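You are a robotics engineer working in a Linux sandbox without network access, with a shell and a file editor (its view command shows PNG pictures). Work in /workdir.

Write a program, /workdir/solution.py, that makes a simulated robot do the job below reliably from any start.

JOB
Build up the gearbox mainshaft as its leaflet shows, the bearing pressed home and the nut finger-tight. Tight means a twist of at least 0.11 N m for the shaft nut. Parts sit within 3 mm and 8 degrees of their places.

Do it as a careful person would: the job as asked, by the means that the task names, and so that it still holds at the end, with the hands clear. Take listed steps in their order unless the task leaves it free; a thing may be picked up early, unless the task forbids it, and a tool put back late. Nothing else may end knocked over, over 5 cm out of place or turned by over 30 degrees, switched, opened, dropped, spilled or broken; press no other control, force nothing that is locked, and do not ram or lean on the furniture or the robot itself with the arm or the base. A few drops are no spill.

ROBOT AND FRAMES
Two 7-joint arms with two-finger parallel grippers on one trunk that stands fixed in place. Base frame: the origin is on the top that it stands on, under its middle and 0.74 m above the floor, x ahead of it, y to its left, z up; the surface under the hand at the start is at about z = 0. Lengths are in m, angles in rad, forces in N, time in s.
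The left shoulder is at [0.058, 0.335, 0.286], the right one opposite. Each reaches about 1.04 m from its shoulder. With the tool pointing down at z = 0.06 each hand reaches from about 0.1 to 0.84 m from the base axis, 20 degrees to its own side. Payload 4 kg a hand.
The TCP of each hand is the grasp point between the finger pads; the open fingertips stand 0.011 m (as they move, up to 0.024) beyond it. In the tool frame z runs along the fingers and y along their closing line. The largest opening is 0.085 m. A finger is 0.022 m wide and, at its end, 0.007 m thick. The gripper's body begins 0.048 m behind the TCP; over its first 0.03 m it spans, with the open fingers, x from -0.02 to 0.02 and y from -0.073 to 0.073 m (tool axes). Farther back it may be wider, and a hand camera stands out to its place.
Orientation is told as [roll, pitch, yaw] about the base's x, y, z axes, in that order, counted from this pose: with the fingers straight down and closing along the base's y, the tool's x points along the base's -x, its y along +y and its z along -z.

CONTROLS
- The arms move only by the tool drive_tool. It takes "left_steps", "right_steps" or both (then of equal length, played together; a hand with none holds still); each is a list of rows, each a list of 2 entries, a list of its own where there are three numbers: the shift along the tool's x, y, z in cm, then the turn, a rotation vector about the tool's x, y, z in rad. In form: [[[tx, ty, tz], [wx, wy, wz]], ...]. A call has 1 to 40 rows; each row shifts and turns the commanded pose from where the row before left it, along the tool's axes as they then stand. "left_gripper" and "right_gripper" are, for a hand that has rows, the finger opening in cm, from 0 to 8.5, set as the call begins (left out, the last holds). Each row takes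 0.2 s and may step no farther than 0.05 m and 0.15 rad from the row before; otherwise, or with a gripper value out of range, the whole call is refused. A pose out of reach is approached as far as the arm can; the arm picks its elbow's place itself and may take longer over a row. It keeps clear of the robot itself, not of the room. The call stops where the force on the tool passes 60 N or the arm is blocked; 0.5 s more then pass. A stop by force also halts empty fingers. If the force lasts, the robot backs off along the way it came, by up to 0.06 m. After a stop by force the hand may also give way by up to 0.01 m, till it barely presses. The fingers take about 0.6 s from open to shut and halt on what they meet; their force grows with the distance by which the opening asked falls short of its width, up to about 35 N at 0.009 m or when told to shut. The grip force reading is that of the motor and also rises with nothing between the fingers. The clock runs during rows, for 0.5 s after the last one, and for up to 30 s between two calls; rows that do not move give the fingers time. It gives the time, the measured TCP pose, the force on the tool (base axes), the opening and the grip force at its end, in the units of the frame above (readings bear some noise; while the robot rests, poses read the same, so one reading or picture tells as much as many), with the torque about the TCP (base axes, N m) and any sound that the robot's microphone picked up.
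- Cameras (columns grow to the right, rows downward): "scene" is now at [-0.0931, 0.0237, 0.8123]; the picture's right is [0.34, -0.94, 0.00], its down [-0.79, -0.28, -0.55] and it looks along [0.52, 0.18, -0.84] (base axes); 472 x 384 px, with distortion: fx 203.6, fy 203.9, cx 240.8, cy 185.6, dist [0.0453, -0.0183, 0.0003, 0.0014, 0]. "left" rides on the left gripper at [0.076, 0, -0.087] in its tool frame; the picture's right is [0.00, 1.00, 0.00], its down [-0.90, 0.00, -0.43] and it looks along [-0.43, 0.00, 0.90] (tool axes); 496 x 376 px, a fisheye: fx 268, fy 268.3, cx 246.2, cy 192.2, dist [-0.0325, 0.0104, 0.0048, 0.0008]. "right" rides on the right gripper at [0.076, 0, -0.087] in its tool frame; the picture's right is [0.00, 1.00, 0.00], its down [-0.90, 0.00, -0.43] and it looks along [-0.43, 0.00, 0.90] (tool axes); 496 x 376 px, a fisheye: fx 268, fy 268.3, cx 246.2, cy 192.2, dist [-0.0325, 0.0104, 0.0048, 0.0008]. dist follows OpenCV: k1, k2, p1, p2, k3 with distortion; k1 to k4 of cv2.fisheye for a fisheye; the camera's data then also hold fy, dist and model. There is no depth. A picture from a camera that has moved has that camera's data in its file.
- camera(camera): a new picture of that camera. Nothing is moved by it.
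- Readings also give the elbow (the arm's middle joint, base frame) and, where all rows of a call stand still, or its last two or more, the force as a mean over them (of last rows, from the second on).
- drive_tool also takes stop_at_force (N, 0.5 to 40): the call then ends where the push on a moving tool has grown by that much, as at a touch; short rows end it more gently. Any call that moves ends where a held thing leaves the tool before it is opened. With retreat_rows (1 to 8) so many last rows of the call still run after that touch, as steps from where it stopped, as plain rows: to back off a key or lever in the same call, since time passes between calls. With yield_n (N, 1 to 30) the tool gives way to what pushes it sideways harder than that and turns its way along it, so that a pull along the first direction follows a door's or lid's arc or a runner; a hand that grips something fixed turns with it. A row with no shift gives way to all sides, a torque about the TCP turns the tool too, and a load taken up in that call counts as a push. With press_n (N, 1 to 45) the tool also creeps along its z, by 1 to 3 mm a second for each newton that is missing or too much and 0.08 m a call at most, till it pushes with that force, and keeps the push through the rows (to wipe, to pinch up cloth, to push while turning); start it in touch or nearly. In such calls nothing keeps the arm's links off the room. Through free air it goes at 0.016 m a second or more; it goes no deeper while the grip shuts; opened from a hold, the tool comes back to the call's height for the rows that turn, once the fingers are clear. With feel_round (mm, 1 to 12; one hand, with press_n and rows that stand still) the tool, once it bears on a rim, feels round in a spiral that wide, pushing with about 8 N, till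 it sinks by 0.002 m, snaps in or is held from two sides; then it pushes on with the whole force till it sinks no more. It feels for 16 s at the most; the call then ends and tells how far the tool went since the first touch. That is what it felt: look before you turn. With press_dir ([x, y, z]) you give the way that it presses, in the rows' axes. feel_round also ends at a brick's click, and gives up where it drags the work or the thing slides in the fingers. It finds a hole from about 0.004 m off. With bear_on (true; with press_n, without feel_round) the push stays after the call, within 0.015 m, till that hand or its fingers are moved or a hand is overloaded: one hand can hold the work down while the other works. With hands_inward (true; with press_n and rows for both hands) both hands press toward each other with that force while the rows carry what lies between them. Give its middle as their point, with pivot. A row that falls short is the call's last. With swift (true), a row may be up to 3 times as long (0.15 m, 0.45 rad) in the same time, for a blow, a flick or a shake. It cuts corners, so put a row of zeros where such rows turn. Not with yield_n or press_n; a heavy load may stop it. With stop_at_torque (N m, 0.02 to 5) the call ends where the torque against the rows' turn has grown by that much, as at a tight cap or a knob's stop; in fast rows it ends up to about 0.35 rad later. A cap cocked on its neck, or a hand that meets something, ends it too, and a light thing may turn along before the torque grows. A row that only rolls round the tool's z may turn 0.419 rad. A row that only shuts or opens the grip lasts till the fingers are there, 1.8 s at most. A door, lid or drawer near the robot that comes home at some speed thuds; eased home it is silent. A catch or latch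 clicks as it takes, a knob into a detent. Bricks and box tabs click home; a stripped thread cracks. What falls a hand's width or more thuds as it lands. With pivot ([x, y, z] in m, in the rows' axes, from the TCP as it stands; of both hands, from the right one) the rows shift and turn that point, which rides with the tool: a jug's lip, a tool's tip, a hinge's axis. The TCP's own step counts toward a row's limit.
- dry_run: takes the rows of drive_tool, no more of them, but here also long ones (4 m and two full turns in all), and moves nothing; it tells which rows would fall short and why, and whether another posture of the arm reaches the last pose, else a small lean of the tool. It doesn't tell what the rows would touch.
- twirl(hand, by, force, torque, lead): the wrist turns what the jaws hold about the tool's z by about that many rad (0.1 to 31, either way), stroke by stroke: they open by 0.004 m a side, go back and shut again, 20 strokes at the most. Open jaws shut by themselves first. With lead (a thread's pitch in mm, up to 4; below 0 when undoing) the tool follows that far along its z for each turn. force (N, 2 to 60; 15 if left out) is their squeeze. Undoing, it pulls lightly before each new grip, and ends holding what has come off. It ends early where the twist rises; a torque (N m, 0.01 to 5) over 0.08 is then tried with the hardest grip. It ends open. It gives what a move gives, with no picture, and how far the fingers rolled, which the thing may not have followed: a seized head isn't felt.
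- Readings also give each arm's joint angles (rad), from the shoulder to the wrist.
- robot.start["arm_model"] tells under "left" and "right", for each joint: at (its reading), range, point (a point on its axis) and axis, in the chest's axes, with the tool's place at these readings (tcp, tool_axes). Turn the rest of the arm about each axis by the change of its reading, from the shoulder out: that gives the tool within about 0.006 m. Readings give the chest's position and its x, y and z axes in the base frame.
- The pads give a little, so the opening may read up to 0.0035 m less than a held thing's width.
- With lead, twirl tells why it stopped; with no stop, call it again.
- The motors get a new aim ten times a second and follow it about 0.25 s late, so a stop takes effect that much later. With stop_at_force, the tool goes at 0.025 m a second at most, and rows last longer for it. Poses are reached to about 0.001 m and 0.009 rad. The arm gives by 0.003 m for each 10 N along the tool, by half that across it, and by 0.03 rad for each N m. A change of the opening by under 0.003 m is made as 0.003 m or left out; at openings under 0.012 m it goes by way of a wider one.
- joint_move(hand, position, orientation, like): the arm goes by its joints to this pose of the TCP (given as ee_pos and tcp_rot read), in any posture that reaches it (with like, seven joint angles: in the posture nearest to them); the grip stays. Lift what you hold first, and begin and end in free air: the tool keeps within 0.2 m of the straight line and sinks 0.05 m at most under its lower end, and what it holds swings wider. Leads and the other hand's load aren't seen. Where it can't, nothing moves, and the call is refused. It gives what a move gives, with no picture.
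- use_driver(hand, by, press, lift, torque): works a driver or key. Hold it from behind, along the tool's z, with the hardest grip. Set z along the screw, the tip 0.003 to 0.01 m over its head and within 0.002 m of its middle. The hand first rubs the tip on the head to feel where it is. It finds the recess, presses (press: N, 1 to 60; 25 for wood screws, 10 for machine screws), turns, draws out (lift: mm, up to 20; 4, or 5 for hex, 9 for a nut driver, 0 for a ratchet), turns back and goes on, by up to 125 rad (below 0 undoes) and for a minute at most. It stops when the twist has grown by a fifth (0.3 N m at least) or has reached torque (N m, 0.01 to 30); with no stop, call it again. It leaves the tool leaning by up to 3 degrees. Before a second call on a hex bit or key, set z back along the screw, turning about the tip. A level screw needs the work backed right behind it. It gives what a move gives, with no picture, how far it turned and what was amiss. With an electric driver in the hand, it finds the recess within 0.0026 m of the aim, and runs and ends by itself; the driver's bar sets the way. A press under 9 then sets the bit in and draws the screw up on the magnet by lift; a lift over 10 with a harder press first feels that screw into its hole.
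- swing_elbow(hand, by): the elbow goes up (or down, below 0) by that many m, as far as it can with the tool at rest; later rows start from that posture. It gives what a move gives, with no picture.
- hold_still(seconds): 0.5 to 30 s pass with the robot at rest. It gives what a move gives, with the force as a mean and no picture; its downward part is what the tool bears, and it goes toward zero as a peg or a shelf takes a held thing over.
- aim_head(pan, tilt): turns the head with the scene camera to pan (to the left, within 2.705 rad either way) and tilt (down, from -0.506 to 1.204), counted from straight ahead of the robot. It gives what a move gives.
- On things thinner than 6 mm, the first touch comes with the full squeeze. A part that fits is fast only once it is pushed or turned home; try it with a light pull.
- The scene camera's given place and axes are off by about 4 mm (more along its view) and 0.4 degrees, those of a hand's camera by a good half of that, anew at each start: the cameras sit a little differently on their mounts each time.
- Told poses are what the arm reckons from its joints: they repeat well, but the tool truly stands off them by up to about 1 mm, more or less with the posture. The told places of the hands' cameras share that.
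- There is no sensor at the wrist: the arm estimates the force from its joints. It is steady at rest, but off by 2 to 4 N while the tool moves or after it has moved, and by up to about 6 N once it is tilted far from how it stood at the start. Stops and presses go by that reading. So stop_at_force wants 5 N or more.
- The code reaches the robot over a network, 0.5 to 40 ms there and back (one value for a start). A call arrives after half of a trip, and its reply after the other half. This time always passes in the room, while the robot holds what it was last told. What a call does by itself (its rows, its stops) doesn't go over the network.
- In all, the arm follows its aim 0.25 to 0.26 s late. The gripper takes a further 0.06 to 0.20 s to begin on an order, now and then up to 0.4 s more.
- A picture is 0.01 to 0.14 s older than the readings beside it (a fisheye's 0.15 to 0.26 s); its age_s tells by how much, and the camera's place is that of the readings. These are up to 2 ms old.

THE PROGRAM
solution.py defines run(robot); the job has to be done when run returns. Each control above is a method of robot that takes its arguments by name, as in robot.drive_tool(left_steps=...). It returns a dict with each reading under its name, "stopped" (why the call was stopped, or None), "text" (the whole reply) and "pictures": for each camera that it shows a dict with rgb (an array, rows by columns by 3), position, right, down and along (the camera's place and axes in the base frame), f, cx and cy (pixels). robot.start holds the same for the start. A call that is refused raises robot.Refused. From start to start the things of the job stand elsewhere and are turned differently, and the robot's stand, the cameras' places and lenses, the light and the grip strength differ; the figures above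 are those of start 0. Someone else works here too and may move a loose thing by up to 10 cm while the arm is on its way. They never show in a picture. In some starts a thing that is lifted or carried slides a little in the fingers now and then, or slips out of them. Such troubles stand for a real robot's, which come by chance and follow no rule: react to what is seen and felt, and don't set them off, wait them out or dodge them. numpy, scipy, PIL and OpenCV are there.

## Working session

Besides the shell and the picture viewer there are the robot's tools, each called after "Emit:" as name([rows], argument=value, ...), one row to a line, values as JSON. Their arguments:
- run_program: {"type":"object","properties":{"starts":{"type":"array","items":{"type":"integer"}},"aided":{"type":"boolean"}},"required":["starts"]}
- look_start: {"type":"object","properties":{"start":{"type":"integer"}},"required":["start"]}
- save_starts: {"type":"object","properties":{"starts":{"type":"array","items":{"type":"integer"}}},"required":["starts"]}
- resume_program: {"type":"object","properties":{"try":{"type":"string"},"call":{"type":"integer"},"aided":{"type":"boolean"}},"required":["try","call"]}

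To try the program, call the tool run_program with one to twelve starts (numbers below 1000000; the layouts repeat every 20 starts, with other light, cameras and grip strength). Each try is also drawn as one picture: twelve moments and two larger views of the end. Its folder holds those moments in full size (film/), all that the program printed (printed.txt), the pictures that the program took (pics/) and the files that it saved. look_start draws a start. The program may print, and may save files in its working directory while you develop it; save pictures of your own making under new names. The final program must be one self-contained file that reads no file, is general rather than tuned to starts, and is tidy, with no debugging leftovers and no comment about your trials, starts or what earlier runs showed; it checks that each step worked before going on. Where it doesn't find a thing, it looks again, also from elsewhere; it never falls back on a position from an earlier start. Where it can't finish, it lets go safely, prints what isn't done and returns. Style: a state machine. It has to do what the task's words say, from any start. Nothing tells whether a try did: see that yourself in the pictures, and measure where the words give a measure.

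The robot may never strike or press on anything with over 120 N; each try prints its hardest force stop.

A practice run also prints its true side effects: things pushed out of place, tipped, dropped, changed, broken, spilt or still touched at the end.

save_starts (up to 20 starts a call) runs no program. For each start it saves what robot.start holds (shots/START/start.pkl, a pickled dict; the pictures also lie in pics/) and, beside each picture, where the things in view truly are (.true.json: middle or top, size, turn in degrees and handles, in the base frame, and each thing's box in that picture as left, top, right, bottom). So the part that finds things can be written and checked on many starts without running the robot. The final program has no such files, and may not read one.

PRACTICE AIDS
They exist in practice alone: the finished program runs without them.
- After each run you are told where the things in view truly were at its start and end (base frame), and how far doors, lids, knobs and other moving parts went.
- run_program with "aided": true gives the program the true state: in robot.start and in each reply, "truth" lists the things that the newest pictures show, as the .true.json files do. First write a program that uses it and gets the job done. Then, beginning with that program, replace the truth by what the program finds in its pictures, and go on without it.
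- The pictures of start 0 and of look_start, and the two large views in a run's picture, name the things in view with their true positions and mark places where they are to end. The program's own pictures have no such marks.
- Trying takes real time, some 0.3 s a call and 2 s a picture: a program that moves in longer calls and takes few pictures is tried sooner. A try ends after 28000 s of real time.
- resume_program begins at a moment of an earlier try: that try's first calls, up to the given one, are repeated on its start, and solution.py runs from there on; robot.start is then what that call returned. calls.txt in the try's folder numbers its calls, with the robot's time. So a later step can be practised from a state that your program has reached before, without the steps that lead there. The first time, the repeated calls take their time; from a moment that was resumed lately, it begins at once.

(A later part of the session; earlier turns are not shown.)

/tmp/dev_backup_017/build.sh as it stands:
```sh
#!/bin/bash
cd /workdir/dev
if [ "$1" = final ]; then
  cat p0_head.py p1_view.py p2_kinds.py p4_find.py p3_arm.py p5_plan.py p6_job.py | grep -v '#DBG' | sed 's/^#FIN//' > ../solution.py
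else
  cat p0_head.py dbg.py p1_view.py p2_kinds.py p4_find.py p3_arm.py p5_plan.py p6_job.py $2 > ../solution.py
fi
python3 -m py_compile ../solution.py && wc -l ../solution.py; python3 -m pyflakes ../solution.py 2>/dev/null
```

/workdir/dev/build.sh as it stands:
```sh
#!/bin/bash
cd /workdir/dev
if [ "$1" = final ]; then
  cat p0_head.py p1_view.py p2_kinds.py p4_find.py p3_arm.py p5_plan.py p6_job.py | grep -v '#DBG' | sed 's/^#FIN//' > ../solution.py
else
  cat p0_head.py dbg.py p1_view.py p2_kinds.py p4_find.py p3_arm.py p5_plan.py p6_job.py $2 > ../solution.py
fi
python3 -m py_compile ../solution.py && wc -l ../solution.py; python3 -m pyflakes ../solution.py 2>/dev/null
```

Emit:
run_program(starts=[80,82,94,96,83,89], aided=true)

```text
start 80: the program ran to its end; ended at 879 s after 507 calls; force stops 0; side effects: none; picture: runs/019_start80/film.png
truly, at the start (base frame, m): thrust collar middle [0.46, 0.485, 0.022], turned -90.0 degrees; bronze bush middle [0.522, 0.426, 0.008], turned 58.0 degrees; large golden gear middle [0.368, 0.401, 0.019], turned -160.0 degrees; thrust collar middle [0.378, 0.475, 0.015], turned -94.0 degrees; double sliding gear middle [0.245, 0.312, 0.029], turned 92.0 degrees; thrust collar middle [0.445, 0.163, 0.015], turned -79.0 degrees; bronze bush middle [0.377, -0.068, 0.008], turned 41.0 degrees; black gear middle [0.381, 0.065, 0.019], turned -11.0 degrees; small splined gear middle [0.454, 0.229, 0.019], turned -95.0 degrees; thrust collar middle [0.459, 0.014, 0.022], turned -94.0 degrees; seal sleeve middle [0.217, 0.224, 0.017], turned 89.0 degrees; ball bearing middle [0.25, 0.152, 0.018], turned -57.0 degrees; shaft nut middle [0.274, 0.221, 0.018], turned 153.0 degrees; burnt armature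 middle [0.44, -0.104, 0.06], turned -90.0 degrees; spark plug middle [0.487, 0.592, 0.048], turned -90.0 degrees; carrier nut middle [0.41, 0.58, 0.006], turned -90.0 degrees
truly, at the end (base frame, m): large golden gear middle [0.364, 0.25, 0.071], turned -178.0 degrees; thrust collar middle [0.365, 0.25, 0.082], turned -99.0 degrees; double sliding gear middle [0.364, 0.25, 0.102], turned 150.0 degrees; black gear middle [0.366, 0.249, 0.132], turned -14.0 degrees; small splined gear middle [0.365, 0.25, 0.147], turned -150.0 degrees; thrust collar middle [0.365, 0.25, 0.157], turned -95.0 degrees; seal sleeve middle [0.365, 0.25, 0.178], turned -91.0 degrees; ball bearing middle [0.365, 0.25, 0.167], turned -132.0 degrees; shaft nut middle [0.365, 0.25, 0.188], turned 120.0 degrees; starter case middle [0.355, -0.335, 0.071], turned -90.0 degrees; new armature middle [0.44, -0.176, 0.06], turned -90.0 degrees; brush plate middle [0.295, -0.205, 0.006], turned -90.0 degrees; cam carrier middle [0.355, 0.69, 0.009], turned -90.0 degrees; burnt armature middle [0.44, -0.104, 0.06], turned -90.0 degrees; cam carrier middle [0.355, 0.638, 0.009], turned -90.0 degrees; blue inlet camshaft middle [0.452, 1.035, 0.034], turned -90.0 degrees
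seal sleeve: not where it was seen
The mainshaft is built up.

start 82: the program ran to its end; ended at 1021 s after 568 calls; force stops 0; side effects: none; picture: runs/019_start82/film.png
truly, at the start (base frame, m): thrust collar middle [0.385, 0.229, 0.015], turned -98.0 degrees; bronze bush middle [0.511, -0.203, 0.008], turned -94.0 degrees; large golden gear middle [0.354, 0.137, 0.019], turned -69.0 degrees; thrust collar middle [0.46, 0.173, 0.022], turned -90.0 degrees; double sliding gear middle [0.287, -0.192, 0.029], turned 77.0 degrees; thrust collar middle [0.361, -0.222, 0.015], turned -69.0 degrees; bronze bush middle [0.47, -0.07, 0.02], turned 97.0 degrees; black gear middle [0.384, -0.125, 0.019], turned -128.0 degrees; small splined gear middle [0.52, 0.115, 0.007], turned -9.0 degrees; thrust collar middle [0.46, -0.235, 0.022], turned -90.0 degrees; seal sleeve middle [0.268, 0.149, 0.017], turned -53.0 degrees; ball bearing middle [0.11, 0.052, 0.006], turned 126.0 degrees; shaft nut middle [0.484, 0.046, 0.018], turned -50.0 degrees; burnt armature middle [0.44, -0.354, 0.06], turned -90.0 degrees; gearbox mainshaft middle [0.365, 0.0, 0.104], turned -90.0 degrees; spark plug middle [0.487, 0.342, 0.048], turned -90.0 degrees
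truly, at the end (base frame, m): bronze bush middle [0.365, 0.001, 0.132], turned -105.0 degrees; large golden gear middle [0.365, 0.001, 0.071], turned -66.0 degrees; double sliding gear middle [0.365, 0.0, 0.102], turned 149.0 degrees; black gear middle [0.365, 0.001, 0.132], turned -133.0 degrees; small splined gear middle [0.365, 0.0, 0.147], turned 90.0 degrees; thrust collar middle [0.364, 0.0, 0.157], turned -105.0 degrees; seal sleeve middle [0.365, 0.0, 0.178], turned -139.0 degrees; ball bearing middle [0.365, 0.0, 0.167], turned 97.0 degrees; shaft nut middle [0.365, 0.0, 0.188], turned 10.0 degrees; starter case middle [0.355, -0.585, 0.071], turned -90.0 degrees; new armature middle [0.44, -0.426, 0.06], turned -90.0 degrees; brush plate middle [0.295, -0.455, 0.006], turned -90.0 degrees; cam carrier middle [0.355, 0.44, 0.009], turned -90.0 degrees; blue inlet camshaft middle [0.452, 0.785, 0.034], turned -90.0 degrees; cam carrier middle [0.355, 0.388, 0.009], turned -90.0 degrees; end cover middle [0.295, -0.36, 0.014], turned -90.0 degrees
double sliding gear: not where it was seen
small splined gear: slipped out of the fingers
seal sleeve: not where it was seen
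shaft nut: does not come tight at its place
Not done: shaft nut

start 94: the program ran to its end; ended at 895 s after 532 calls; force stops 0; side effects: none; picture: runs/019_start94/film.png
truly, at the start (base frame, m): thrust collar middle [0.36, 0.485, 0.022], turned -87.0 degrees; bronze bush middle [0.224, 0.415, 0.02], turned 180.0 degrees; large golden gear middle [0.291, 0.435, 0.019], turned -8.0 degrees; thrust collar middle [0.333, 0.352, 0.015], turned -56.0 degrees; double sliding gear middle [0.272, 0.088, 0.029], turned 67.0 degrees; thrust collar middle [0.353, 0.143, 0.015], turned -103.0 degrees; bronze bush middle [0.376, 0.222, 0.02], turned 129.0 degrees; black gear middle [0.121, 0.242, 0.019], turned 70.0 degrees; small splined gear middle [0.082, 0.045, 0.007], turned -4.0 degrees; thrust collar middle [0.36, 0.015, 0.022], turned -90.0 degrees; seal sleeve middle [0.42, 0.309, 0.005], turned 122.0 degrees; ball bearing middle [0.204, 0.347, 0.018], turned 92.0 degrees; shaft nut middle [0.148, 0.08, 0.018], turned -107.0 degrees; spark plug middle [0.387, 0.592, 0.048], turned -90.0 degrees; dowel pin middle [0.387, 0.63, 0.021], turned -90.0 degrees; dowel pin middle [0.387, 0.668, 0.021], turned -90.0 degrees
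truly, at the end (base frame, m): large golden gear middle [0.266, 0.249, 0.071], turned 19.0 degrees; double sliding gear middle [0.265, 0.25, 0.102], turned 150.0 degrees; thrust collar middle [0.265, 0.25, 0.082], turned 161.0 degrees; black gear middle [0.266, 0.249, 0.132], turned 136.0 degrees; small splined gear middle [0.265, 0.25, 0.147], turned -91.0 degrees; thrust collar middle [0.265, 0.25, 0.157], turned -91.0 degrees; seal sleeve middle [0.265, 0.25, 0.178], turned -147.0 degrees; ball bearing middle [0.265, 0.25, 0.167], turned 92.0 degrees; shaft nut middle [0.265, 0.25, 0.188], turned 0.0 degrees; starter case middle [0.255, -0.335, 0.071], turned -90.0 degrees; new armature middle [0.34, -0.176, 0.06], turned -90.0 degrees; starter motor leaflet middle [0.559, -0.335, 0.133], turned -90.0 degrees; blue inlet camshaft middle [0.352, 1.035, 0.034], turned -90.0 degrees; cam carrier middle [0.255, 0.69, 0.009], turned -90.0 degrees; burnt armature middle [0.34, -0.104, 0.06], turned -90.0 degrees; cylinder head leaflet middle [0.559, 0.83, 0.133], turned -90.0 degrees
The mainshaft is built up.

start 96: the program ran to its end; ended at 1163 s after 939 calls; force stops 0; side effects: none; picture: runs/019_start96/film.png
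truly, at the start (base frame, m): thrust collar middle [0.36, 0.485, 0.022], turned -90.0 degrees; bronze bush middle [0.173, 0.292, 0.02], turned -108.0 degrees; large golden gear middle [0.131, 0.45, 0.019], turned 145.0 degrees; thrust collar middle [0.3, 0.378, 0.015], turned -85.0 degrees; double sliding gear middle [0.256, 0.461, 0.029], turned 99.0 degrees; thrust collar middle [0.309, 0.13, 0.015], turned -120.0 degrees; bronze bush middle [0.408, -0.02, 0.008], turned 125.0 degrees; black gear middle [0.279, 0.045, 0.019], turned -173.0 degrees; small splined gear middle [0.168, 0.139, 0.019], turned -50.0 degrees; thrust collar middle [0.36, 0.015, 0.022], turned -90.0 degrees; seal sleeve middle [0.178, -0.017, 0.017], turned 148.0 degrees; ball bearing middle [0.361, 0.326, 0.018], turned -100.0 degrees; shaft nut middle [0.158, 0.049, 0.018], turned -86.0 degrees; burnt armature middle [0.34, -0.104, 0.06], turned -90.0 degrees; spark plug middle [0.387, 0.592, 0.048], turned -90.0 degrees; mainshaft leaflet middle [0.561, 0.264, 0.133], turned -87.0 degrees
truly, at the end (base frame, m): large golden gear middle [0.265, 0.251, 0.071], turned 15.0 degrees; thrust collar middle [0.265, 0.25, 0.082], turned -170.0 degrees; double sliding gear middle [0.265, 0.25, 0.102], turned 89.0 degrees; black gear middle [0.265, 0.25, 0.132], turned -163.0 degrees; small splined gear middle [0.265, 0.25, 0.147], turned -90.0 degrees; thrust collar middle [0.265, 0.25, 0.157], turned -150.0 degrees; seal sleeve middle [0.265, 0.251, 0.178], turned -153.0 degrees; ball bearing middle [0.265, 0.25, 0.167], turned -111.0 degrees; shaft nut middle [0.265, 0.25, 0.188], turned -60.0 degrees; starter case middle [0.255, -0.335, 0.071], turned -90.0 degrees; new armature middle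 [0.34, -0.176, 0.06], turned -90.0 degrees; starter motor leaflet middle [0.559, -0.335, 0.133], turned -90.0 degrees; blue inlet camshaft middle [0.352, 1.035, 0.034], turned -90.0 degrees; burnt armature middle [0.34, -0.104, 0.06], turned -90.0 degrees; cam carrier middle [0.255, 0.69, 0.009], turned -90.0 degrees; cylinder head leaflet middle [0.558, 0.83, 0.133], turned -90.0 degrees
bronze bush: out of reach
bronze bush: not where it was seen
bronze bush: not where it was seen
bronze bush: not found
bronze bush: out of this hand's reach
bronze bush: out of reach
bronze bush: not found
bronze bush: out of this hand's reach
bronze bush: out of reach
bronze bush: not where it was seen
bronze bush: not where it was seen
bronze bush: out of this hand's reach
The mainshaft is built up.

start 83: the program ran to its end; ended at 1135 s after 652 calls; force stops 0; side effects: none; picture: runs/019_start83/film.png
truly, at the start (base frame, m): thrust collar middle [0.358, 0.244, 0.015], turned -104.0 degrees; bronze bush middle [0.291, -0.085, 0.02], turned 156.0 degrees; large golden gear middle [0.194, 0.139, 0.019], turned -151.0 degrees; thrust collar middle [0.41, 0.223, 0.022], turned -90.0 degrees; double sliding gear middle [0.278, 0.34, 0.02], turned 5.0 degrees; thrust collar middle [0.358, -0.163, 0.015], turned -93.0 degrees; bronze bush middle [0.373, -0.054, 0.02], turned -53.0 degrees; black gear middle [0.143, -0.046, 0.014], turned -88.0 degrees; small splined gear middle [0.293, 0.185, 0.019], turned 47.0 degrees; thrust collar middle [0.41, -0.185, 0.022], turned -90.0 degrees; seal sleeve middle [0.297, -0.163, 0.017], turned -133.0 degrees; ball bearing middle [0.217, 0.261, 0.018], turned -148.0 degrees; shaft nut middle [0.313, -0.294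, 0.006], turned 170.0 degrees; burnt armature middle [0.39, -0.304, 0.06], turned -90.0 degrees; new armature middle [0.39, -0.376, 0.06], turned -90.0 degrees; armature stand middle [0.39, -0.34, 0.015], turned -90.0 degrees
truly, at the end (base frame, m): thrust collar middle [0.315, 0.05, 0.082], turned -106.0 degrees; large golden gear middle [0.316, 0.05, 0.071], turned 126.0 degrees; double sliding gear middle [0.315, 0.05, 0.102], turned -90.0 degrees; bronze bush middle [0.315, 0.05, 0.132], turned -130.0 degrees; black gear middle [0.315, 0.05, 0.132], turned -92.0 degrees; small splined gear middle [0.315, 0.05, 0.147], turned 147.0 degrees; thrust collar middle [0.314, 0.05, 0.157], turned -37.0 degrees; seal sleeve middle [0.315, 0.05, 0.178], turned -118.0 degrees; ball bearing middle [0.315, 0.05, 0.167], turned 166.0 degrees; shaft nut middle [0.315, 0.05, 0.188], turned 141.0 degrees; starter case middle [0.305, -0.535, 0.071], turned -90.0 degrees; new armature middle [0.39, -0.376, 0.06], turned -90.0 degrees; brush plate middle [0.245, -0.405, 0.006], turned -90.0 degrees; blue inlet camshaft middle [0.402, 0.835, 0.034], turned -90.0 degrees; burnt armature middle [0.39, -0.304, 0.06], turned -90.0 degrees; cam carrier middle [0.305, 0.49, 0.009], turned -90.0 degrees
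thrust collar: slipped out of the fingers
thrust collar: slipped out of the fingers
double sliding gear: slipped out of the fingers
small splined gear: slipped out of the fingers
The mainshaft is built up.

start 89: the program ran to its end; ended at 983 s after 618 calls; force stops 0; side effects: none; picture: runs/019_start89/film.png
truly, at the start (base frame, m): thrust collar middle [0.36, 0.485, 0.022], turned -90.0 degrees; bronze bush middle [0.116, 0.142, 0.02], turned 73.0 degrees; large golden gear middle [0.444, 0.519, 0.007], turned -109.0 degrees; thrust collar middle [0.294, 0.344, 0.015], turned -66.0 degrees; double sliding gear middle [0.149, 0.235, 0.029], turned -157.0 degrees; thrust collar middle [0.296, 0.017, 0.015], turned -88.0 degrees; bronze bush middle [0.096, 0.082, 0.008], turned 110.0 degrees; black gear middle [0.283, 0.13, 0.019], turned 133.0 degrees; small splined gear middle [0.19, 0.105, 0.019], turned 165.0 degrees; thrust collar middle [0.362, 0.103, 0.019], turned -92.0 degrees; seal sleeve middle [0.358, 0.293, 0.017], turned -44.0 degrees; ball bearing middle [0.193, 0.443, 0.018], turned 140.0 degrees; shaft nut middle [0.267, 0.438, 0.018], turned -35.0 degrees; spark plug middle [0.387, 0.592, 0.048], turned -90.0 degrees; burnt armature middle [0.34, -0.104, 0.06], turned -90.0 degrees; dowel pin middle [0.387, 0.63, 0.021], turned -90.0 degrees
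truly, at the end (base frame, m): large golden gear middle [0.265, 0.249, 0.071], turned 40.0 degrees; thrust collar middle [0.265, 0.25, 0.157], turned 173.0 degrees; double sliding gear middle [0.265, 0.25, 0.102], turned -150.0 degrees; black gear middle [0.266, 0.25, 0.132], turned 69.0 degrees; small splined gear middle [0.265, 0.25, 0.147], turned 90.0 degrees; thrust collar middle [0.265, 0.25, 0.082], turned -71.0 degrees; seal sleeve middle [0.265, 0.25, 0.178], turned 12.0 degrees; ball bearing middle [0.265, 0.25, 0.167], turned 77.0 degrees; shaft nut middle [0.265, 0.25, 0.188], turned -120.0 degrees; starter case middle [0.255, -0.335, 0.071], turned -90.0 degrees; new armature middle [0.34, -0.176, 0.06], turned -90.0 degrees; starter motor leaflet middle [0.559, -0.335, 0.133], turned -90.0 degrees; cam carrier middle [0.255, 0.69, 0.009], turned -90.0 degrees; blue inlet camshaft middle [0.352, 1.035, 0.034], turned -90.0 degrees; cylinder head leaflet middle [0.559, 0.83, 0.133], turned -90.0 degrees; burnt armature middle [0.34, -0.104, 0.06], turned -90.0 degrees
large golden gear: has moved
large golden gear: has moved
large golden gear: not where it was seen
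The mainshaft is built up.
```

```bash
cd /workdir/dev; sed -i 's/p6_job.py \$2/p6_job.py $1/' build.sh; ./build.sh t_odd.py; cd ../runs; grep -h twirl 019*/debug.txt 018_start66/debug.txt 018_start68/debug.txt | sed 's/the twist at the wrist rose to the torque asked for/TW/' | tr -s ' ' | tr '\n' ';' | sed 's/TW ([^)]*); twirl [1-9][0-9]/\n&/g'; echo; grep -B8 -A12 "twirl" 019_start82/debug.txt | head -24 | cut -c1-150; echo; grep -A36 -m1 "^\[2 " 019_start89/debug.txt | cut -c1-150; grep -B3 -m1 "SETBACK not where" 019_start82/debug.txt
```

```text
1298 ../solution.py
 twirl 14.661 4.1 None (0.188, 0.0); twirl 13.788 7.9 None (0.185, -71.0); twirl 8.744 10.9 TW (0.183, 120.0); twirl 0.017 11.0 
TW (0.183, 120.0); twirl 15.533 2.4 None (0.189, 9.0); twirl 15.708 4.9 None (0.185, -171.0); twirl 8.727 2.0 the grip shut on nothing (0.183, 10.0); twirl 0.0 2.0 the jaws are shut, and hold nothing (0.183, 10.0); twirl 0.0 2.0 the jaws are shut, and hold nothing (0.183, 10.0); twirl 0.0 2.0 the jaws are shut, and hold nothing (0.183, 10.0); twirl 0.0 2.0 the jaws are shut, and hold nothing (0.183, 10.0); twirl 0.0 2.0 the jaws are shut, and hold nothing (0.183, 10.0); twirl 0.0 2.0 the jaws are shut, and hold nothing (0.183, 10.0); twirl 0.0 2.0 the jaws are shut, and hold nothing (0.183, 10.0); twirl 0.0 2.0 the jaws are shut, and hold nothing (0.183, 10.0); twirl 0.0 2.0 the jaws are shut, and hold nothing (0.183, 10.0); twirl 0.0 2.0 the jaws are shut, and hold nothing (0.183, 10.0); twirl 0.0 2.0 the jaws are shut, and hold nothing (0.183, 10.0); twirl 0.0 2.0 the jaws are shut, and hold nothing (0.183, 10.0); twirl 0.0 2.0 the jaws are shut, and hold nothing (0.183, 10.0); twirl 0.0 2.0 the jaws are shut, and hold nothing (0.183, 10.0); twirl 0.0 2.0 the jaws are shut,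 and hold nothing (0.183, 10.0); twirl 0.0 2.0 the jaws are shut, and hold nothing (0.183, 10.0); twirl 0.0 2.0 the jaws are shut, and hold nothing (0.183, 10.0); twirl 0.0 2.0 the jaws are shut, and hold nothing (0.183, 10.0); twirl 0.0 2.0 the jaws are shut, and hold nothing (0.183, 10.0); twirl 0.0 2.0 the jaws are shut, and hold nothing (0.183, 10.0); twirl 0.0 2.0 the jaws are shut, and hold nothing (0.183, 10.0); twirl 0.0 2.0 the jaws are shut, and hold nothing (0.183, 10.0); twirl 0.0 2.0 the jaws are shut, and hold nothing (0.183, 10.0); twirl 0.0 2.0 the jaws are shut, and hold nothing (0.183, 10.0); twirl 0.0 2.0 the jaws are shut, and hold nothing (0.183, 10.0); twirl 0.0 2.0 the jaws are shut, and hold nothing (0.183, 10.0); twirl 0.0 2.0 the jaws are shut, and hold nothing (0.183, 10.0); twirl 0.0 2.0 the jaws are shut, and hold nothing (0.183, 10.0); twirl 0.0 2.0 the jaws are shut, and hold nothing (0.183, 10.0); twirl 0.0 2.0 the jaws are shut, and hold nothing (0.183, 10.0); twirl 0.0 2.0 the jaws are shut, and hold nothing (0.183, 10.0); twirl 0.0 2.0 the jaws are shut, and hold nothing (0.183, 10.0); twirl 0.0 2.0 the jaws are shut, and hold nothing (0.183, 10.0); twirl 0.0 2.0 the jaws are shut, and hold nothing (0.183, 10.0); twirl 0.0 2.0 the jaws are shut, and hold nothing (0.183, 10.0); twirl 15.359 6.7 None (0.189, 140.0); twirl 15.708 10.2 None (0.185, -41.0); twirl 8.762 13.0 TW (0.183, 140.0); twirl 0.0 13.3 
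TW (0.183, 141.0); twirl 14.486 2.3 None (0.188, 130.0); twirl 15.882 6.2 None (0.185, -60.0); twirl 6.946 8.5 TW (0.183, -120.0); twirl 0.017 8.7 
TW (0.183, -120.0); twirl 16.406 4.3 None (0.188, 140.0); twirl 15.708 9.4 None (0.184, -40.0); twirl 5.603 10.0 TW (0.183, 0.0); twirl 0.017 10.1 
TW (0.183, 0.0); twirl 14.661 3.4 None (0.188, 180.0); twirl 15.708 8.1 None (0.185, -1.0); twirl 7.226 9.9 TW (0.183, -60.0); twirl 0.017 9.9 
TW (0.183, -60.0); twirl 16.232 3.7 None (0.188, 90.0); twirl 15.708 8.1 None (0.184, -91.0); twirl 5.603 8.6 TW (0.183, -61.0); twirl 0.017 8.7 
TW (0.183, -61.0); twirl 17.453 4.1 None (0.188, -40.0); twirl 15.708 6.9 None (0.184, 140.0); twirl 4.276 8.2 TW (0.183, -121.0); twirl 0.017 8.2 TW (0.183, -121.0);
[12 shaft nut] take t=740 real=668 pic=94
     closed 0.022 off [ 0.  -0.1  1. ] hold [-0.  -0.  18.1] 0.005
[12 shaft nut] aim t=749 real=672 pic=94
     tip [-0.569 -0.097 -0.006] 0.49
     hand 0.45 change [-0.  -0.1  1.4] [1. 2.] true-new [ 2.3  0.3 -3. ] tilt 0
[12 shaft nut] thread t=755 real=680 pic=96
     foot at 191.4 of 192.0 nudge [0. 0. 0.] 0.0
[12 shaft nut] tighten t=759 real=683 pic=96
     twirl 15.533 2.4 None (0.189, 9.0)
     twirl 15.708 4.9 None (0.185, -171.0)
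     twirl 8.727 2.0 the grip shut on nothing (0.183, 10.0)
     twirl 0.0 2.0 the jaws are shut, and hold nothing (0.183, 10.0)
     twirl 0.0 2.0 the jaws are shut, and hold nothing (0.183, 10.0)
     twirl 0.0 2.0 the jaws are shut, and hold nothing (0.183, 10.0)
     twirl 0.0 2.0 the jaws are shut, and hold nothing (0.183, 10.0)
     twirl 0.0 2.0 the jaws are shut, and hold nothing (0.183, 10.0)
     twirl 0.0 2.0 the jaws are shut, and hold nothing (0.183, 10.0)
     twirl 0.0 2.0 the jaws are shut, and hold nothing (0.183, 10.0)
     twirl 0.0 2.0 the jaws are shut, and hold nothing (0.183, 10.0)
     twirl 0.0 2.0 the jaws are shut, and hold nothing (0.183, 10.0)
     twirl 0.0 2.0 the jaws are shut, and hold nothing (0.183, 10.0)
     twirl 0.0 2.0 the jaws are shut, and hold nothing (0.183, 10.0)
     twirl 0.0 2.0 the jaws are shut, and hold nothing (0.183, 10.0)
     twirl 0.0 2.0 the jaws are shut, and hold nothing (0.183, 10.0)

[2 large golden gear] choose t=165 real=157 pic=20
     candidates [0.09, 0.09]
[2 large golden gear] inspect t=165 real=164 pic=20
     grasp left [ 0.196 -0.201  0.02 ] heading -1.92 tilt 0.0 lean 0.0 cost 1.5
     look merit 0.13 [ 0.196 -0.207  0.006] tilt 0 err [-247.9 -725.8   -0.6] true tilt 0
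[2 large golden gear] approach t=176 real=170 pic=21
     grasp left [ 0.196 -0.207  0.02 ] heading -1.84 tilt 0.0 lean 0.0 cost 1.4
     hover merit 0.08 [ 0.196 -0.207  0.006] tilt 0 err [-248.2 -725.8   -0.7] true tilt 0
     SETBACK has moved
[2 large golden gear] inspect t=182 real=176 pic=22
     grasp left [ 0.196 -0.207  0.02 ] heading -1.82 tilt 0.0 lean 0.0 cost 1.4
     look merit 0.17 [ 0.196 -0.202  0.006] tilt 0 err [-248.2 -721.1   -0.6] true tilt 0
[2 large golden gear] approach t=186 real=180 pic=23
     grasp left [ 0.196 -0.202  0.02 ] heading -2.1 tilt 0.0 lean 0.0 cost 1.2
     hover merit 0.08 [ 0.194 -0.204  0.008] tilt 0 err [-249.8 -723.2    0.6] true tilt 0
     SETBACK has moved
[2 large golden gear] inspect t=190 real=183 pic=24
     grasp left [ 0.194 -0.204  0.021] heading -2.1 tilt 0.0 lean 0.0 cost 1.2
     look merit 0.08 [ 0.194 -0.204  0.007] tilt 0 err [-250.3 -723.     0.1] true tilt 0
     SETBACK not where it was seen
[2 large golden gear] choose t=194 real=187 pic=25
[2 large golden gear] inspect t=194 real=187 pic=25
     grasp left [0.444 0.52  0.021] heading 2.6 tilt 0.0 lean 0.0 cost 1.5
     look merit 0.34 [0.444 0.519 0.008] tilt 0 err [0.  0.2 0.6] true tilt 0
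[2 large golden gear] approach t=203 real=193 pic=26
     grasp left [0.444 0.519 0.021] heading 2.55 tilt 0.0 lean 0.0 cost 1.3
     hover merit 0.17 [0.444 0.519 0.007] tilt 0 err [-0.   0.2  0.4] true tilt 0
     grasp left [0.444 0.519 0.021] heading 2.55 tilt 0.0 lean 0.0 cost 1.3
[2 large golden gear] take t=211 real=199 pic=27
     closed 0.058 off [0.729 0.117 0.673] hold [ 0.5 -0.   7. ] 0.002
[2 large golden gear] aim t=221 real=204 pic=27
     tip [ 0.221 -0.813  0.002] 0.46
     hand 0.37 change [ 0.6 -0.1 -1.2] [2.1 0.1] true-new [0.5 0.4 0.8] tilt 0
[2 large golden gear] thread t=229 real=213 pic=29
     SLID [-0.1 -0.5 14.6 -0.2] -> [ 1.6  0.2 13.4 -0. ] at [0.265 0.251 0.206] gap 0.058
     foot at 132.3 of 133.2 nudge [0. 0. 0.] 0.0
[2 large golden gear] release t=237 real=218 pic=29
[4 double sliding gear] inspect t=201 real=198 pic=28
     grasp left [ 0.288 -0.191  0.056] heading 0.03 tilt 0.0 lean 0.0 cost 1.2
     look merit -0.92 [ 0.288 -0.188  0.037] tilt 90 err [ -5.2 -95.    8.1] true tilt 0
     SETBACK not where it was seen
```

Emit:
run_program(starts=[80,82,94,96,83,89], aided=true)

```text
start 80: the program ran to its end; ended at 216 s after 111 calls; force stops 0; side effects: none; picture: runs/020_start80/film.png
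truly, at the start (base frame, m): thrust collar middle [0.46, 0.485, 0.022], turned -90.0 degrees; bronze bush middle [0.522, 0.426, 0.008], turned 58.0 degrees; large golden gear middle [0.368, 0.401, 0.019], turned -160.0 degrees; thrust collar middle [0.378, 0.475, 0.015], turned -94.0 degrees; double sliding gear middle [0.245, 0.312, 0.029], turned 92.0 degrees; thrust collar middle [0.445, 0.163, 0.015], turned -79.0 degrees; bronze bush middle [0.377, -0.068, 0.008], turned 41.0 degrees; black gear middle [0.381, 0.065, 0.019], turned -11.0 degrees; small splined gear middle [0.454, 0.229, 0.019], turned -95.0 degrees; thrust collar middle [0.459, 0.014, 0.022], turned -94.0 degrees; seal sleeve middle [0.217, 0.224, 0.017], turned 89.0 degrees; ball bearing middle [0.25, 0.152, 0.018], turned -57.0 degrees; shaft nut middle [0.274, 0.221, 0.018], turned 153.0 degrees; burnt armature middle [0.44, -0.104, 0.06], turned -90.0 degrees; spark plug middle [0.487, 0.592, 0.048], turned -90.0 degrees; carrier nut middle [0.41, 0.58, 0.006], turned -90.0 degrees
truly, at the end (base frame, m): bronze bush middle [0.522, 0.426, 0.008], turned 58.0 degrees; large golden gear middle [0.428, 0.239, 0.036], turned -40.0 degrees; double sliding gear middle [0.245, 0.312, 0.029], turned 92.0 degrees; thrust collar middle [0.445, 0.163, 0.015], turned -79.0 degrees; bronze bush middle [0.377, -0.068, 0.008], turned 41.0 degrees; black gear middle [0.368, 0.317, 0.03], turned 92.0 degrees; small splined gear middle [0.454, 0.229, 0.019], turned -95.0 degrees; thrust collar middle [0.459, 0.014, 0.022], turned -94.0 degrees; seal sleeve middle [0.217, 0.224, 0.017], turned 89.0 degrees; ball bearing middle [0.375, 0.19, 0.03], turned -71.0 degrees; shaft nut middle [0.274, 0.221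, 0.018], turned 153.0 degrees; gearbox mainshaft middle [0.365, 0.25, 0.104], turned -90.0 degrees; burnt armature middle [0.44, -0.104, 0.06], turned -90.0 degrees; end cover middle [0.295, -0.11, 0.014], turned -90.0 degrees; mainshaft leaflet middle [0.66, 0.243, 0.133], turned -91.0 degrees; armature stand middle [0.44, -0.14, 0.015], turned -90.0 degrees
shaft nut: the shaft's stand is not seen
thrust collar [0.459, 0.486, 0.022] 0; large golden gear [0.428, 0.239, 0.036] 6; black gear [0.368, 0.317, 0.03] 28; ball bearing [0.375, 0.19, 0.03] 43;

start 82: the program ran to its end; ended at 160 s after 139 calls; force stops 0; side effects: none; picture: runs/020_start82/film.png
truly, at the start (base frame, m): thrust collar middle [0.385, 0.229, 0.015], turned -98.0 degrees; bronze bush middle [0.511, -0.203, 0.008], turned -94.0 degrees; large golden gear middle [0.354, 0.137, 0.019], turned -69.0 degrees; thrust collar middle [0.46, 0.173, 0.022], turned -90.0 degrees; double sliding gear middle [0.287, -0.192, 0.029], turned 77.0 degrees; thrust collar middle [0.361, -0.222, 0.015], turned -69.0 degrees; bronze bush middle [0.47, -0.07, 0.02], turned 97.0 degrees; black gear middle [0.384, -0.125, 0.019], turned -128.0 degrees; small splined gear middle [0.52, 0.115, 0.007], turned -9.0 degrees; thrust collar middle [0.46, -0.235, 0.022], turned -90.0 degrees; seal sleeve middle [0.268, 0.149, 0.017], turned -53.0 degrees; ball bearing middle [0.11, 0.052, 0.006], turned 126.0 degrees; shaft nut middle [0.484, 0.046, 0.018], turned -50.0 degrees; burnt armature middle [0.44, -0.354, 0.06], turned -90.0 degrees; gearbox mainshaft middle [0.365, 0.0, 0.104], turned -90.0 degrees; spark plug middle [0.487, 0.342, 0.048], turned -90.0 degrees
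truly, at the end (base frame, m): thrust collar middle [0.359, 0.044, 0.033], turned 68.0 degrees; bronze bush middle [0.511, -0.203, 0.008], turned -94.0 degrees; large golden gear middle [0.347, 0.138, 0.019], turned -68.0 degrees; double sliding gear middle [0.267, -0.147, 0.036], turned -94.0 degrees; thrust collar middle [0.361, -0.222, 0.015], turned -69.0 degrees; black gear middle [0.384, -0.125, 0.019], turned -128.0 degrees; small splined gear middle [0.52, 0.115, 0.007], turned -9.0 degrees; thrust collar middle [0.46, -0.235, 0.022], turned -90.0 degrees; seal sleeve middle [0.268, 0.149, 0.017], turned -53.0 degrees; ball bearing middle [0.11, 0.052, 0.006], turned 126.0 degrees; shaft nut middle [0.484, 0.046, 0.018], turned -50.0 degrees; gearbox mainshaft middle [0.365, 0.0, 0.104], turned -90.0 degrees; end cover middle [0.295, -0.36, 0.014], turned -90.0 degrees; burnt armature middle [0.44, -0.354, 0.06], turned -90.0 degrees; armature stand middle [0.44, -0.39, 0.015], turned -90.0 degrees; new armature middle [0.44, -0.426, 0.06], turned -90.0 degrees
thrust collar [0.359, 0.044, 0.033] 0; double sliding gear [0.267, -0.147, 0.036] 105;

start 94: the program ran to its end; ended at 200 s after 105 calls; force stops 0; side effects: none; picture: runs/020_start94/film.png
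truly, at the start (base frame, m): thrust collar middle [0.36, 0.485, 0.022], turned -87.0 degrees; bronze bush middle [0.224, 0.415, 0.02], turned 180.0 degrees; large golden gear middle [0.291, 0.435, 0.019], turned -8.0 degrees; thrust collar middle [0.333, 0.352, 0.015], turned -56.0 degrees; double sliding gear middle [0.272, 0.088, 0.029], turned 67.0 degrees; thrust collar middle [0.353, 0.143, 0.015], turned -103.0 degrees; bronze bush middle [0.376, 0.222, 0.02], turned 129.0 degrees; black gear middle [0.121, 0.242, 0.019], turned 70.0 degrees; small splined gear middle [0.082, 0.045, 0.007], turned -4.0 degrees; thrust collar middle [0.36, 0.015, 0.022], turned -90.0 degrees; seal sleeve middle [0.42, 0.309, 0.005], turned 122.0 degrees; ball bearing middle [0.204, 0.347, 0.018], turned 92.0 degrees; shaft nut middle [0.148, 0.08, 0.018], turned -107.0 degrees; spark plug middle [0.387, 0.592, 0.048], turned -90.0 degrees; dowel pin middle [0.387, 0.63, 0.021], turned -90.0 degrees; dowel pin middle [0.387, 0.668, 0.021], turned -90.0 degrees
truly, at the end (base frame, m): thrust collar middle [0.36, 0.485, 0.022], turned -86.0 degrees; bronze bush middle [0.224, 0.415, 0.02], turned 180.0 degrees; large golden gear middle [0.291, 0.435, 0.019], turned -8.0 degrees; thrust collar middle [0.333, 0.352, 0.015], turned -56.0 degrees; double sliding gear middle [0.272, 0.088, 0.029], turned 67.0 degrees; thrust collar middle [0.353, 0.143, 0.015], turned -103.0 degrees; bronze bush middle [0.266, 0.211, 0.038], turned 90.0 degrees; black gear middle [0.121, 0.242, 0.019], turned 70.0 degrees; small splined gear middle [0.082, 0.045, 0.007], turned -4.0 degrees; thrust collar middle [0.36, 0.015, 0.022], turned -90.0 degrees; ball bearing middle [0.204, 0.347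, 0.018], turned 92.0 degrees; shaft nut middle [0.176, 0.136, 0.023], turned -19.0 degrees; gearbox mainshaft middle [0.265, 0.25, 0.104], turned -90.0 degrees; end cover middle [0.195, -0.11, 0.014], turned -90.0 degrees; burnt armature middle [0.34, -0.104, 0.06], turned -90.0 degrees; armature stand middle [0.34, -0.14, 0.015], turned -90.0 degrees
thrust collar [0.36, 0.485, 0.022] 0; bronze bush [0.266, 0.211, 0.038] 0; shaft nut [0.176, 0.136, 0.023] 90;

start 96: the program ran to its end; ended at 246 s after 123 calls; force stops 0; side effects: none; picture: runs/020_start96/film.png
truly, at the start (base frame, m): thrust collar middle [0.36, 0.485, 0.022], turned -90.0 degrees; bronze bush middle [0.173, 0.292, 0.02], turned -108.0 degrees; large golden gear middle [0.131, 0.45, 0.019], turned 145.0 degrees; thrust collar middle [0.3, 0.378, 0.015], turned -85.0 degrees; double sliding gear middle [0.256, 0.461, 0.029], turned 99.0 degrees; thrust collar middle [0.309, 0.13, 0.015], turned -120.0 degrees; bronze bush middle [0.408, -0.02, 0.008], turned 125.0 degrees; black gear middle [0.279, 0.045, 0.019], turned -173.0 degrees; small splined gear middle [0.168, 0.139, 0.019], turned -50.0 degrees; thrust collar middle [0.36, 0.015, 0.022], turned -90.0 degrees; seal sleeve middle [0.178, -0.017, 0.017], turned 148.0 degrees; ball bearing middle [0.361, 0.326, 0.018], turned -100.0 degrees; shaft nut middle [0.158, 0.049, 0.018], turned -86.0 degrees; burnt armature middle [0.34, -0.104, 0.06], turned -90.0 degrees; spark plug middle [0.387, 0.592, 0.048], turned -90.0 degrees; mainshaft leaflet middle [0.561, 0.264, 0.133], turned -87.0 degrees
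truly, at the end (base frame, m): thrust collar middle [0.322, 0.246, 0.027], turned -4.0 degrees; bronze bush middle [0.173, 0.292, 0.02], turned -108.0 degrees; large golden gear middle [0.131, 0.45, 0.019], turned 145.0 degrees; thrust collar middle [0.3, 0.378, 0.015], turned -85.0 degrees; double sliding gear middle [0.256, 0.461, 0.029], turned 99.0 degrees; thrust collar middle [0.309, 0.13, 0.015], turned -120.0 degrees; bronze bush middle [0.408, -0.02, 0.008], turned 125.0 degrees; black gear middle [0.272, 0.315, 0.031], turned 77.0 degrees; small splined gear middle [0.168, 0.139, 0.019], turned -50.0 degrees; thrust collar middle [0.36, 0.015, 0.022], turned -90.0 degrees; seal sleeve middle [0.26, 0.064, 0.023], turned -179.0 degrees; ball bearing middle [0.361, 0.327, 0.018], turned -100.0 degrees; shaft nut middle [0.158, 0.049, 0.018], turned -86.0 degrees; gearbox mainshaft middle [0.265, 0.25, 0.104], turned -90.0 degrees; mainshaft leaflet middle [0.561, 0.264, 0.133], turned -87.0 degrees; spark plug middle [0.387, 0.592, 0.048], turned -90.0 degrees
shaft nut: the shaft's stand is not seen
thrust collar [0.322, 0.246, 0.027] 57; black gear [0.272, 0.315, 0.031] 30; seal sleeve [0.26, 0.064, 0.023] 90; ball bearing [0.361, 0.327, 0.018] 0;

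start 83: the program ran to its end; ended at 286 s after 138 calls; force stops 0; side effects: none; picture: runs/020_start83/film.png
truly, at the start (base frame, m): thrust collar middle [0.358, 0.244, 0.015], turned -104.0 degrees; bronze bush middle [0.291, -0.085, 0.02], turned 156.0 degrees; large golden gear middle [0.194, 0.139, 0.019], turned -151.0 degrees; thrust collar middle [0.41, 0.223, 0.022], turned -90.0 degrees; double sliding gear middle [0.278, 0.34, 0.02], turned 5.0 degrees; thrust collar middle [0.358, -0.163, 0.015], turned -93.0 degrees; bronze bush middle [0.373, -0.054, 0.02], turned -53.0 degrees; black gear middle [0.143, -0.046, 0.014], turned -88.0 degrees; small splined gear middle [0.293, 0.185, 0.019], turned 47.0 degrees; thrust collar middle [0.41, -0.185, 0.022], turned -90.0 degrees; seal sleeve middle [0.297, -0.163, 0.017], turned -133.0 degrees; ball bearing middle [0.217, 0.261, 0.018], turned -148.0 degrees; shaft nut middle [0.313, -0.294, 0.006], turned 170.0 degrees; burnt armature middle [0.39, -0.304, 0.06], turned -90.0 degrees; new armature middle [0.39, -0.376, 0.06], turned -90.0 degrees; armature stand middle [0.39, -0.34, 0.015], turned -90.0 degrees
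truly, at the end (base frame, m): thrust collar middle [0.314, 0.006, 0.033], turned -145.0 degrees; bronze bush middle [0.321, -0.091, 0.025], turned -74.0 degrees; large golden gear middle [0.194, 0.139, 0.019], turned -151.0 degrees; thrust collar middle [0.41, 0.223, 0.022], turned -90.0 degrees; double sliding gear middle [0.278, 0.34, 0.02], turned 5.0 degrees; thrust collar middle [0.358, -0.163, 0.015], turned -93.0 degrees; bronze bush middle [0.401, -0.055, 0.025], turned 120.0 degrees; black gear middle [0.143, -0.046, 0.014], turned -88.0 degrees; small splined gear middle [0.375, 0.051, 0.031], turned 25.0 degrees; thrust collar middle [0.41, -0.185, 0.022], turned -90.0 degrees; seal sleeve middle [0.299, -0.173, 0.024], turned 55.0 degrees; ball bearing middle [0.217, 0.261, 0.018], turned -148.0 degrees; shaft nut middle [0.313, -0.294, 0.006], turned 170.0 degrees; end cover middle [0.245, -0.31, 0.014], turned -90.0 degrees; burnt armature middle [0.39, -0.304, 0.06], turned -90.0 degrees; armature stand middle [0.39, -0.34, 0.015], turned -90.0 degrees
seal sleeve: the shaft's stand is not seen
thrust collar [0.314, 0.006, 0.033] 0; bronze bush [0.321, -0.091, 0.025] 90; bronze bush [0.401, -0.055, 0.025] 90; small splined gear [0.375, 0.051, 0.031] 55; seal sleeve [0.299, -0.173, 0.024] 90;

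start 89: the program ran to its end; ended at 203 s after 103 calls; force stops 0; side effects: none; picture: runs/020_start89/film.png
truly, at the start (base frame, m): thrust collar middle [0.36, 0.485, 0.022], turned -90.0 degrees; bronze bush middle [0.116, 0.142, 0.02], turned 73.0 degrees; large golden gear middle [0.444, 0.519, 0.007], turned -109.0 degrees; thrust collar middle [0.294, 0.344, 0.015], turned -66.0 degrees; double sliding gear middle [0.149, 0.235, 0.029], turned -157.0 degrees; thrust collar middle [0.296, 0.017, 0.015], turned -88.0 degrees; bronze bush middle [0.096, 0.082, 0.008], turned 110.0 degrees; black gear middle [0.283, 0.13, 0.019], turned 133.0 degrees; small splined gear middle [0.19, 0.105, 0.019], turned 165.0 degrees; thrust collar middle [0.362, 0.103, 0.019], turned -92.0 degrees; seal sleeve middle [0.358, 0.293, 0.017], turned -44.0 degrees; ball bearing middle [0.193, 0.443, 0.018], turned 140.0 degrees; shaft nut middle [0.267, 0.438, 0.018], turned -35.0 degrees; spark plug middle [0.387, 0.592, 0.048], turned -90.0 degrees; burnt armature middle [0.34, -0.104, 0.06], turned -90.0 degrees; dowel pin middle [0.387, 0.63, 0.021], turned -90.0 degrees
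truly, at the end (base frame, m): thrust collar middle [0.325, 0.258, 0.025], turned 23.0 degrees; bronze bush middle [0.116, 0.142, 0.02], turned 73.0 degrees; large golden gear middle [0.444, 0.519, 0.007], turned -109.0 degrees; thrust collar middle [0.294, 0.344, 0.015], turned -66.0 degrees; double sliding gear middle [0.149, 0.235, 0.029], turned -157.0 degrees; thrust collar middle [0.296, 0.017, 0.015], turned -88.0 degrees; bronze bush middle [0.096, 0.082, 0.008], turned 110.0 degrees; black gear middle [0.27, 0.183, 0.03], turned -145.0 degrees; small splined gear middle [0.19, 0.105, 0.019], turned 164.0 degrees; thrust collar middle [0.362, 0.103, 0.019], turned -92.0 degrees; seal sleeve middle [0.358, 0.293, 0.017], turned -44.0 degrees; ball bearing middle [0.193, 0.443, 0.018], turned 140.0 degrees; shaft nut middle [0.267, 0.438, 0.018], turned -35.0 degrees; gearbox mainshaft middle [0.265, 0.25, 0.104], turned -90.0 degrees; end cover middle [0.195, -0.11, 0.014], turned -90.0 degrees; burnt armature middle [0.34, -0.104, 0.06], turned -90.0 degrees
seal sleeve: the shaft's stand is not seen
thrust collar [0.325, 0.258, 0.025] 48; black gear [0.27, 0.183, 0.03] 27; small splined gear [0.19, 0.105, 0.019] 0;
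```

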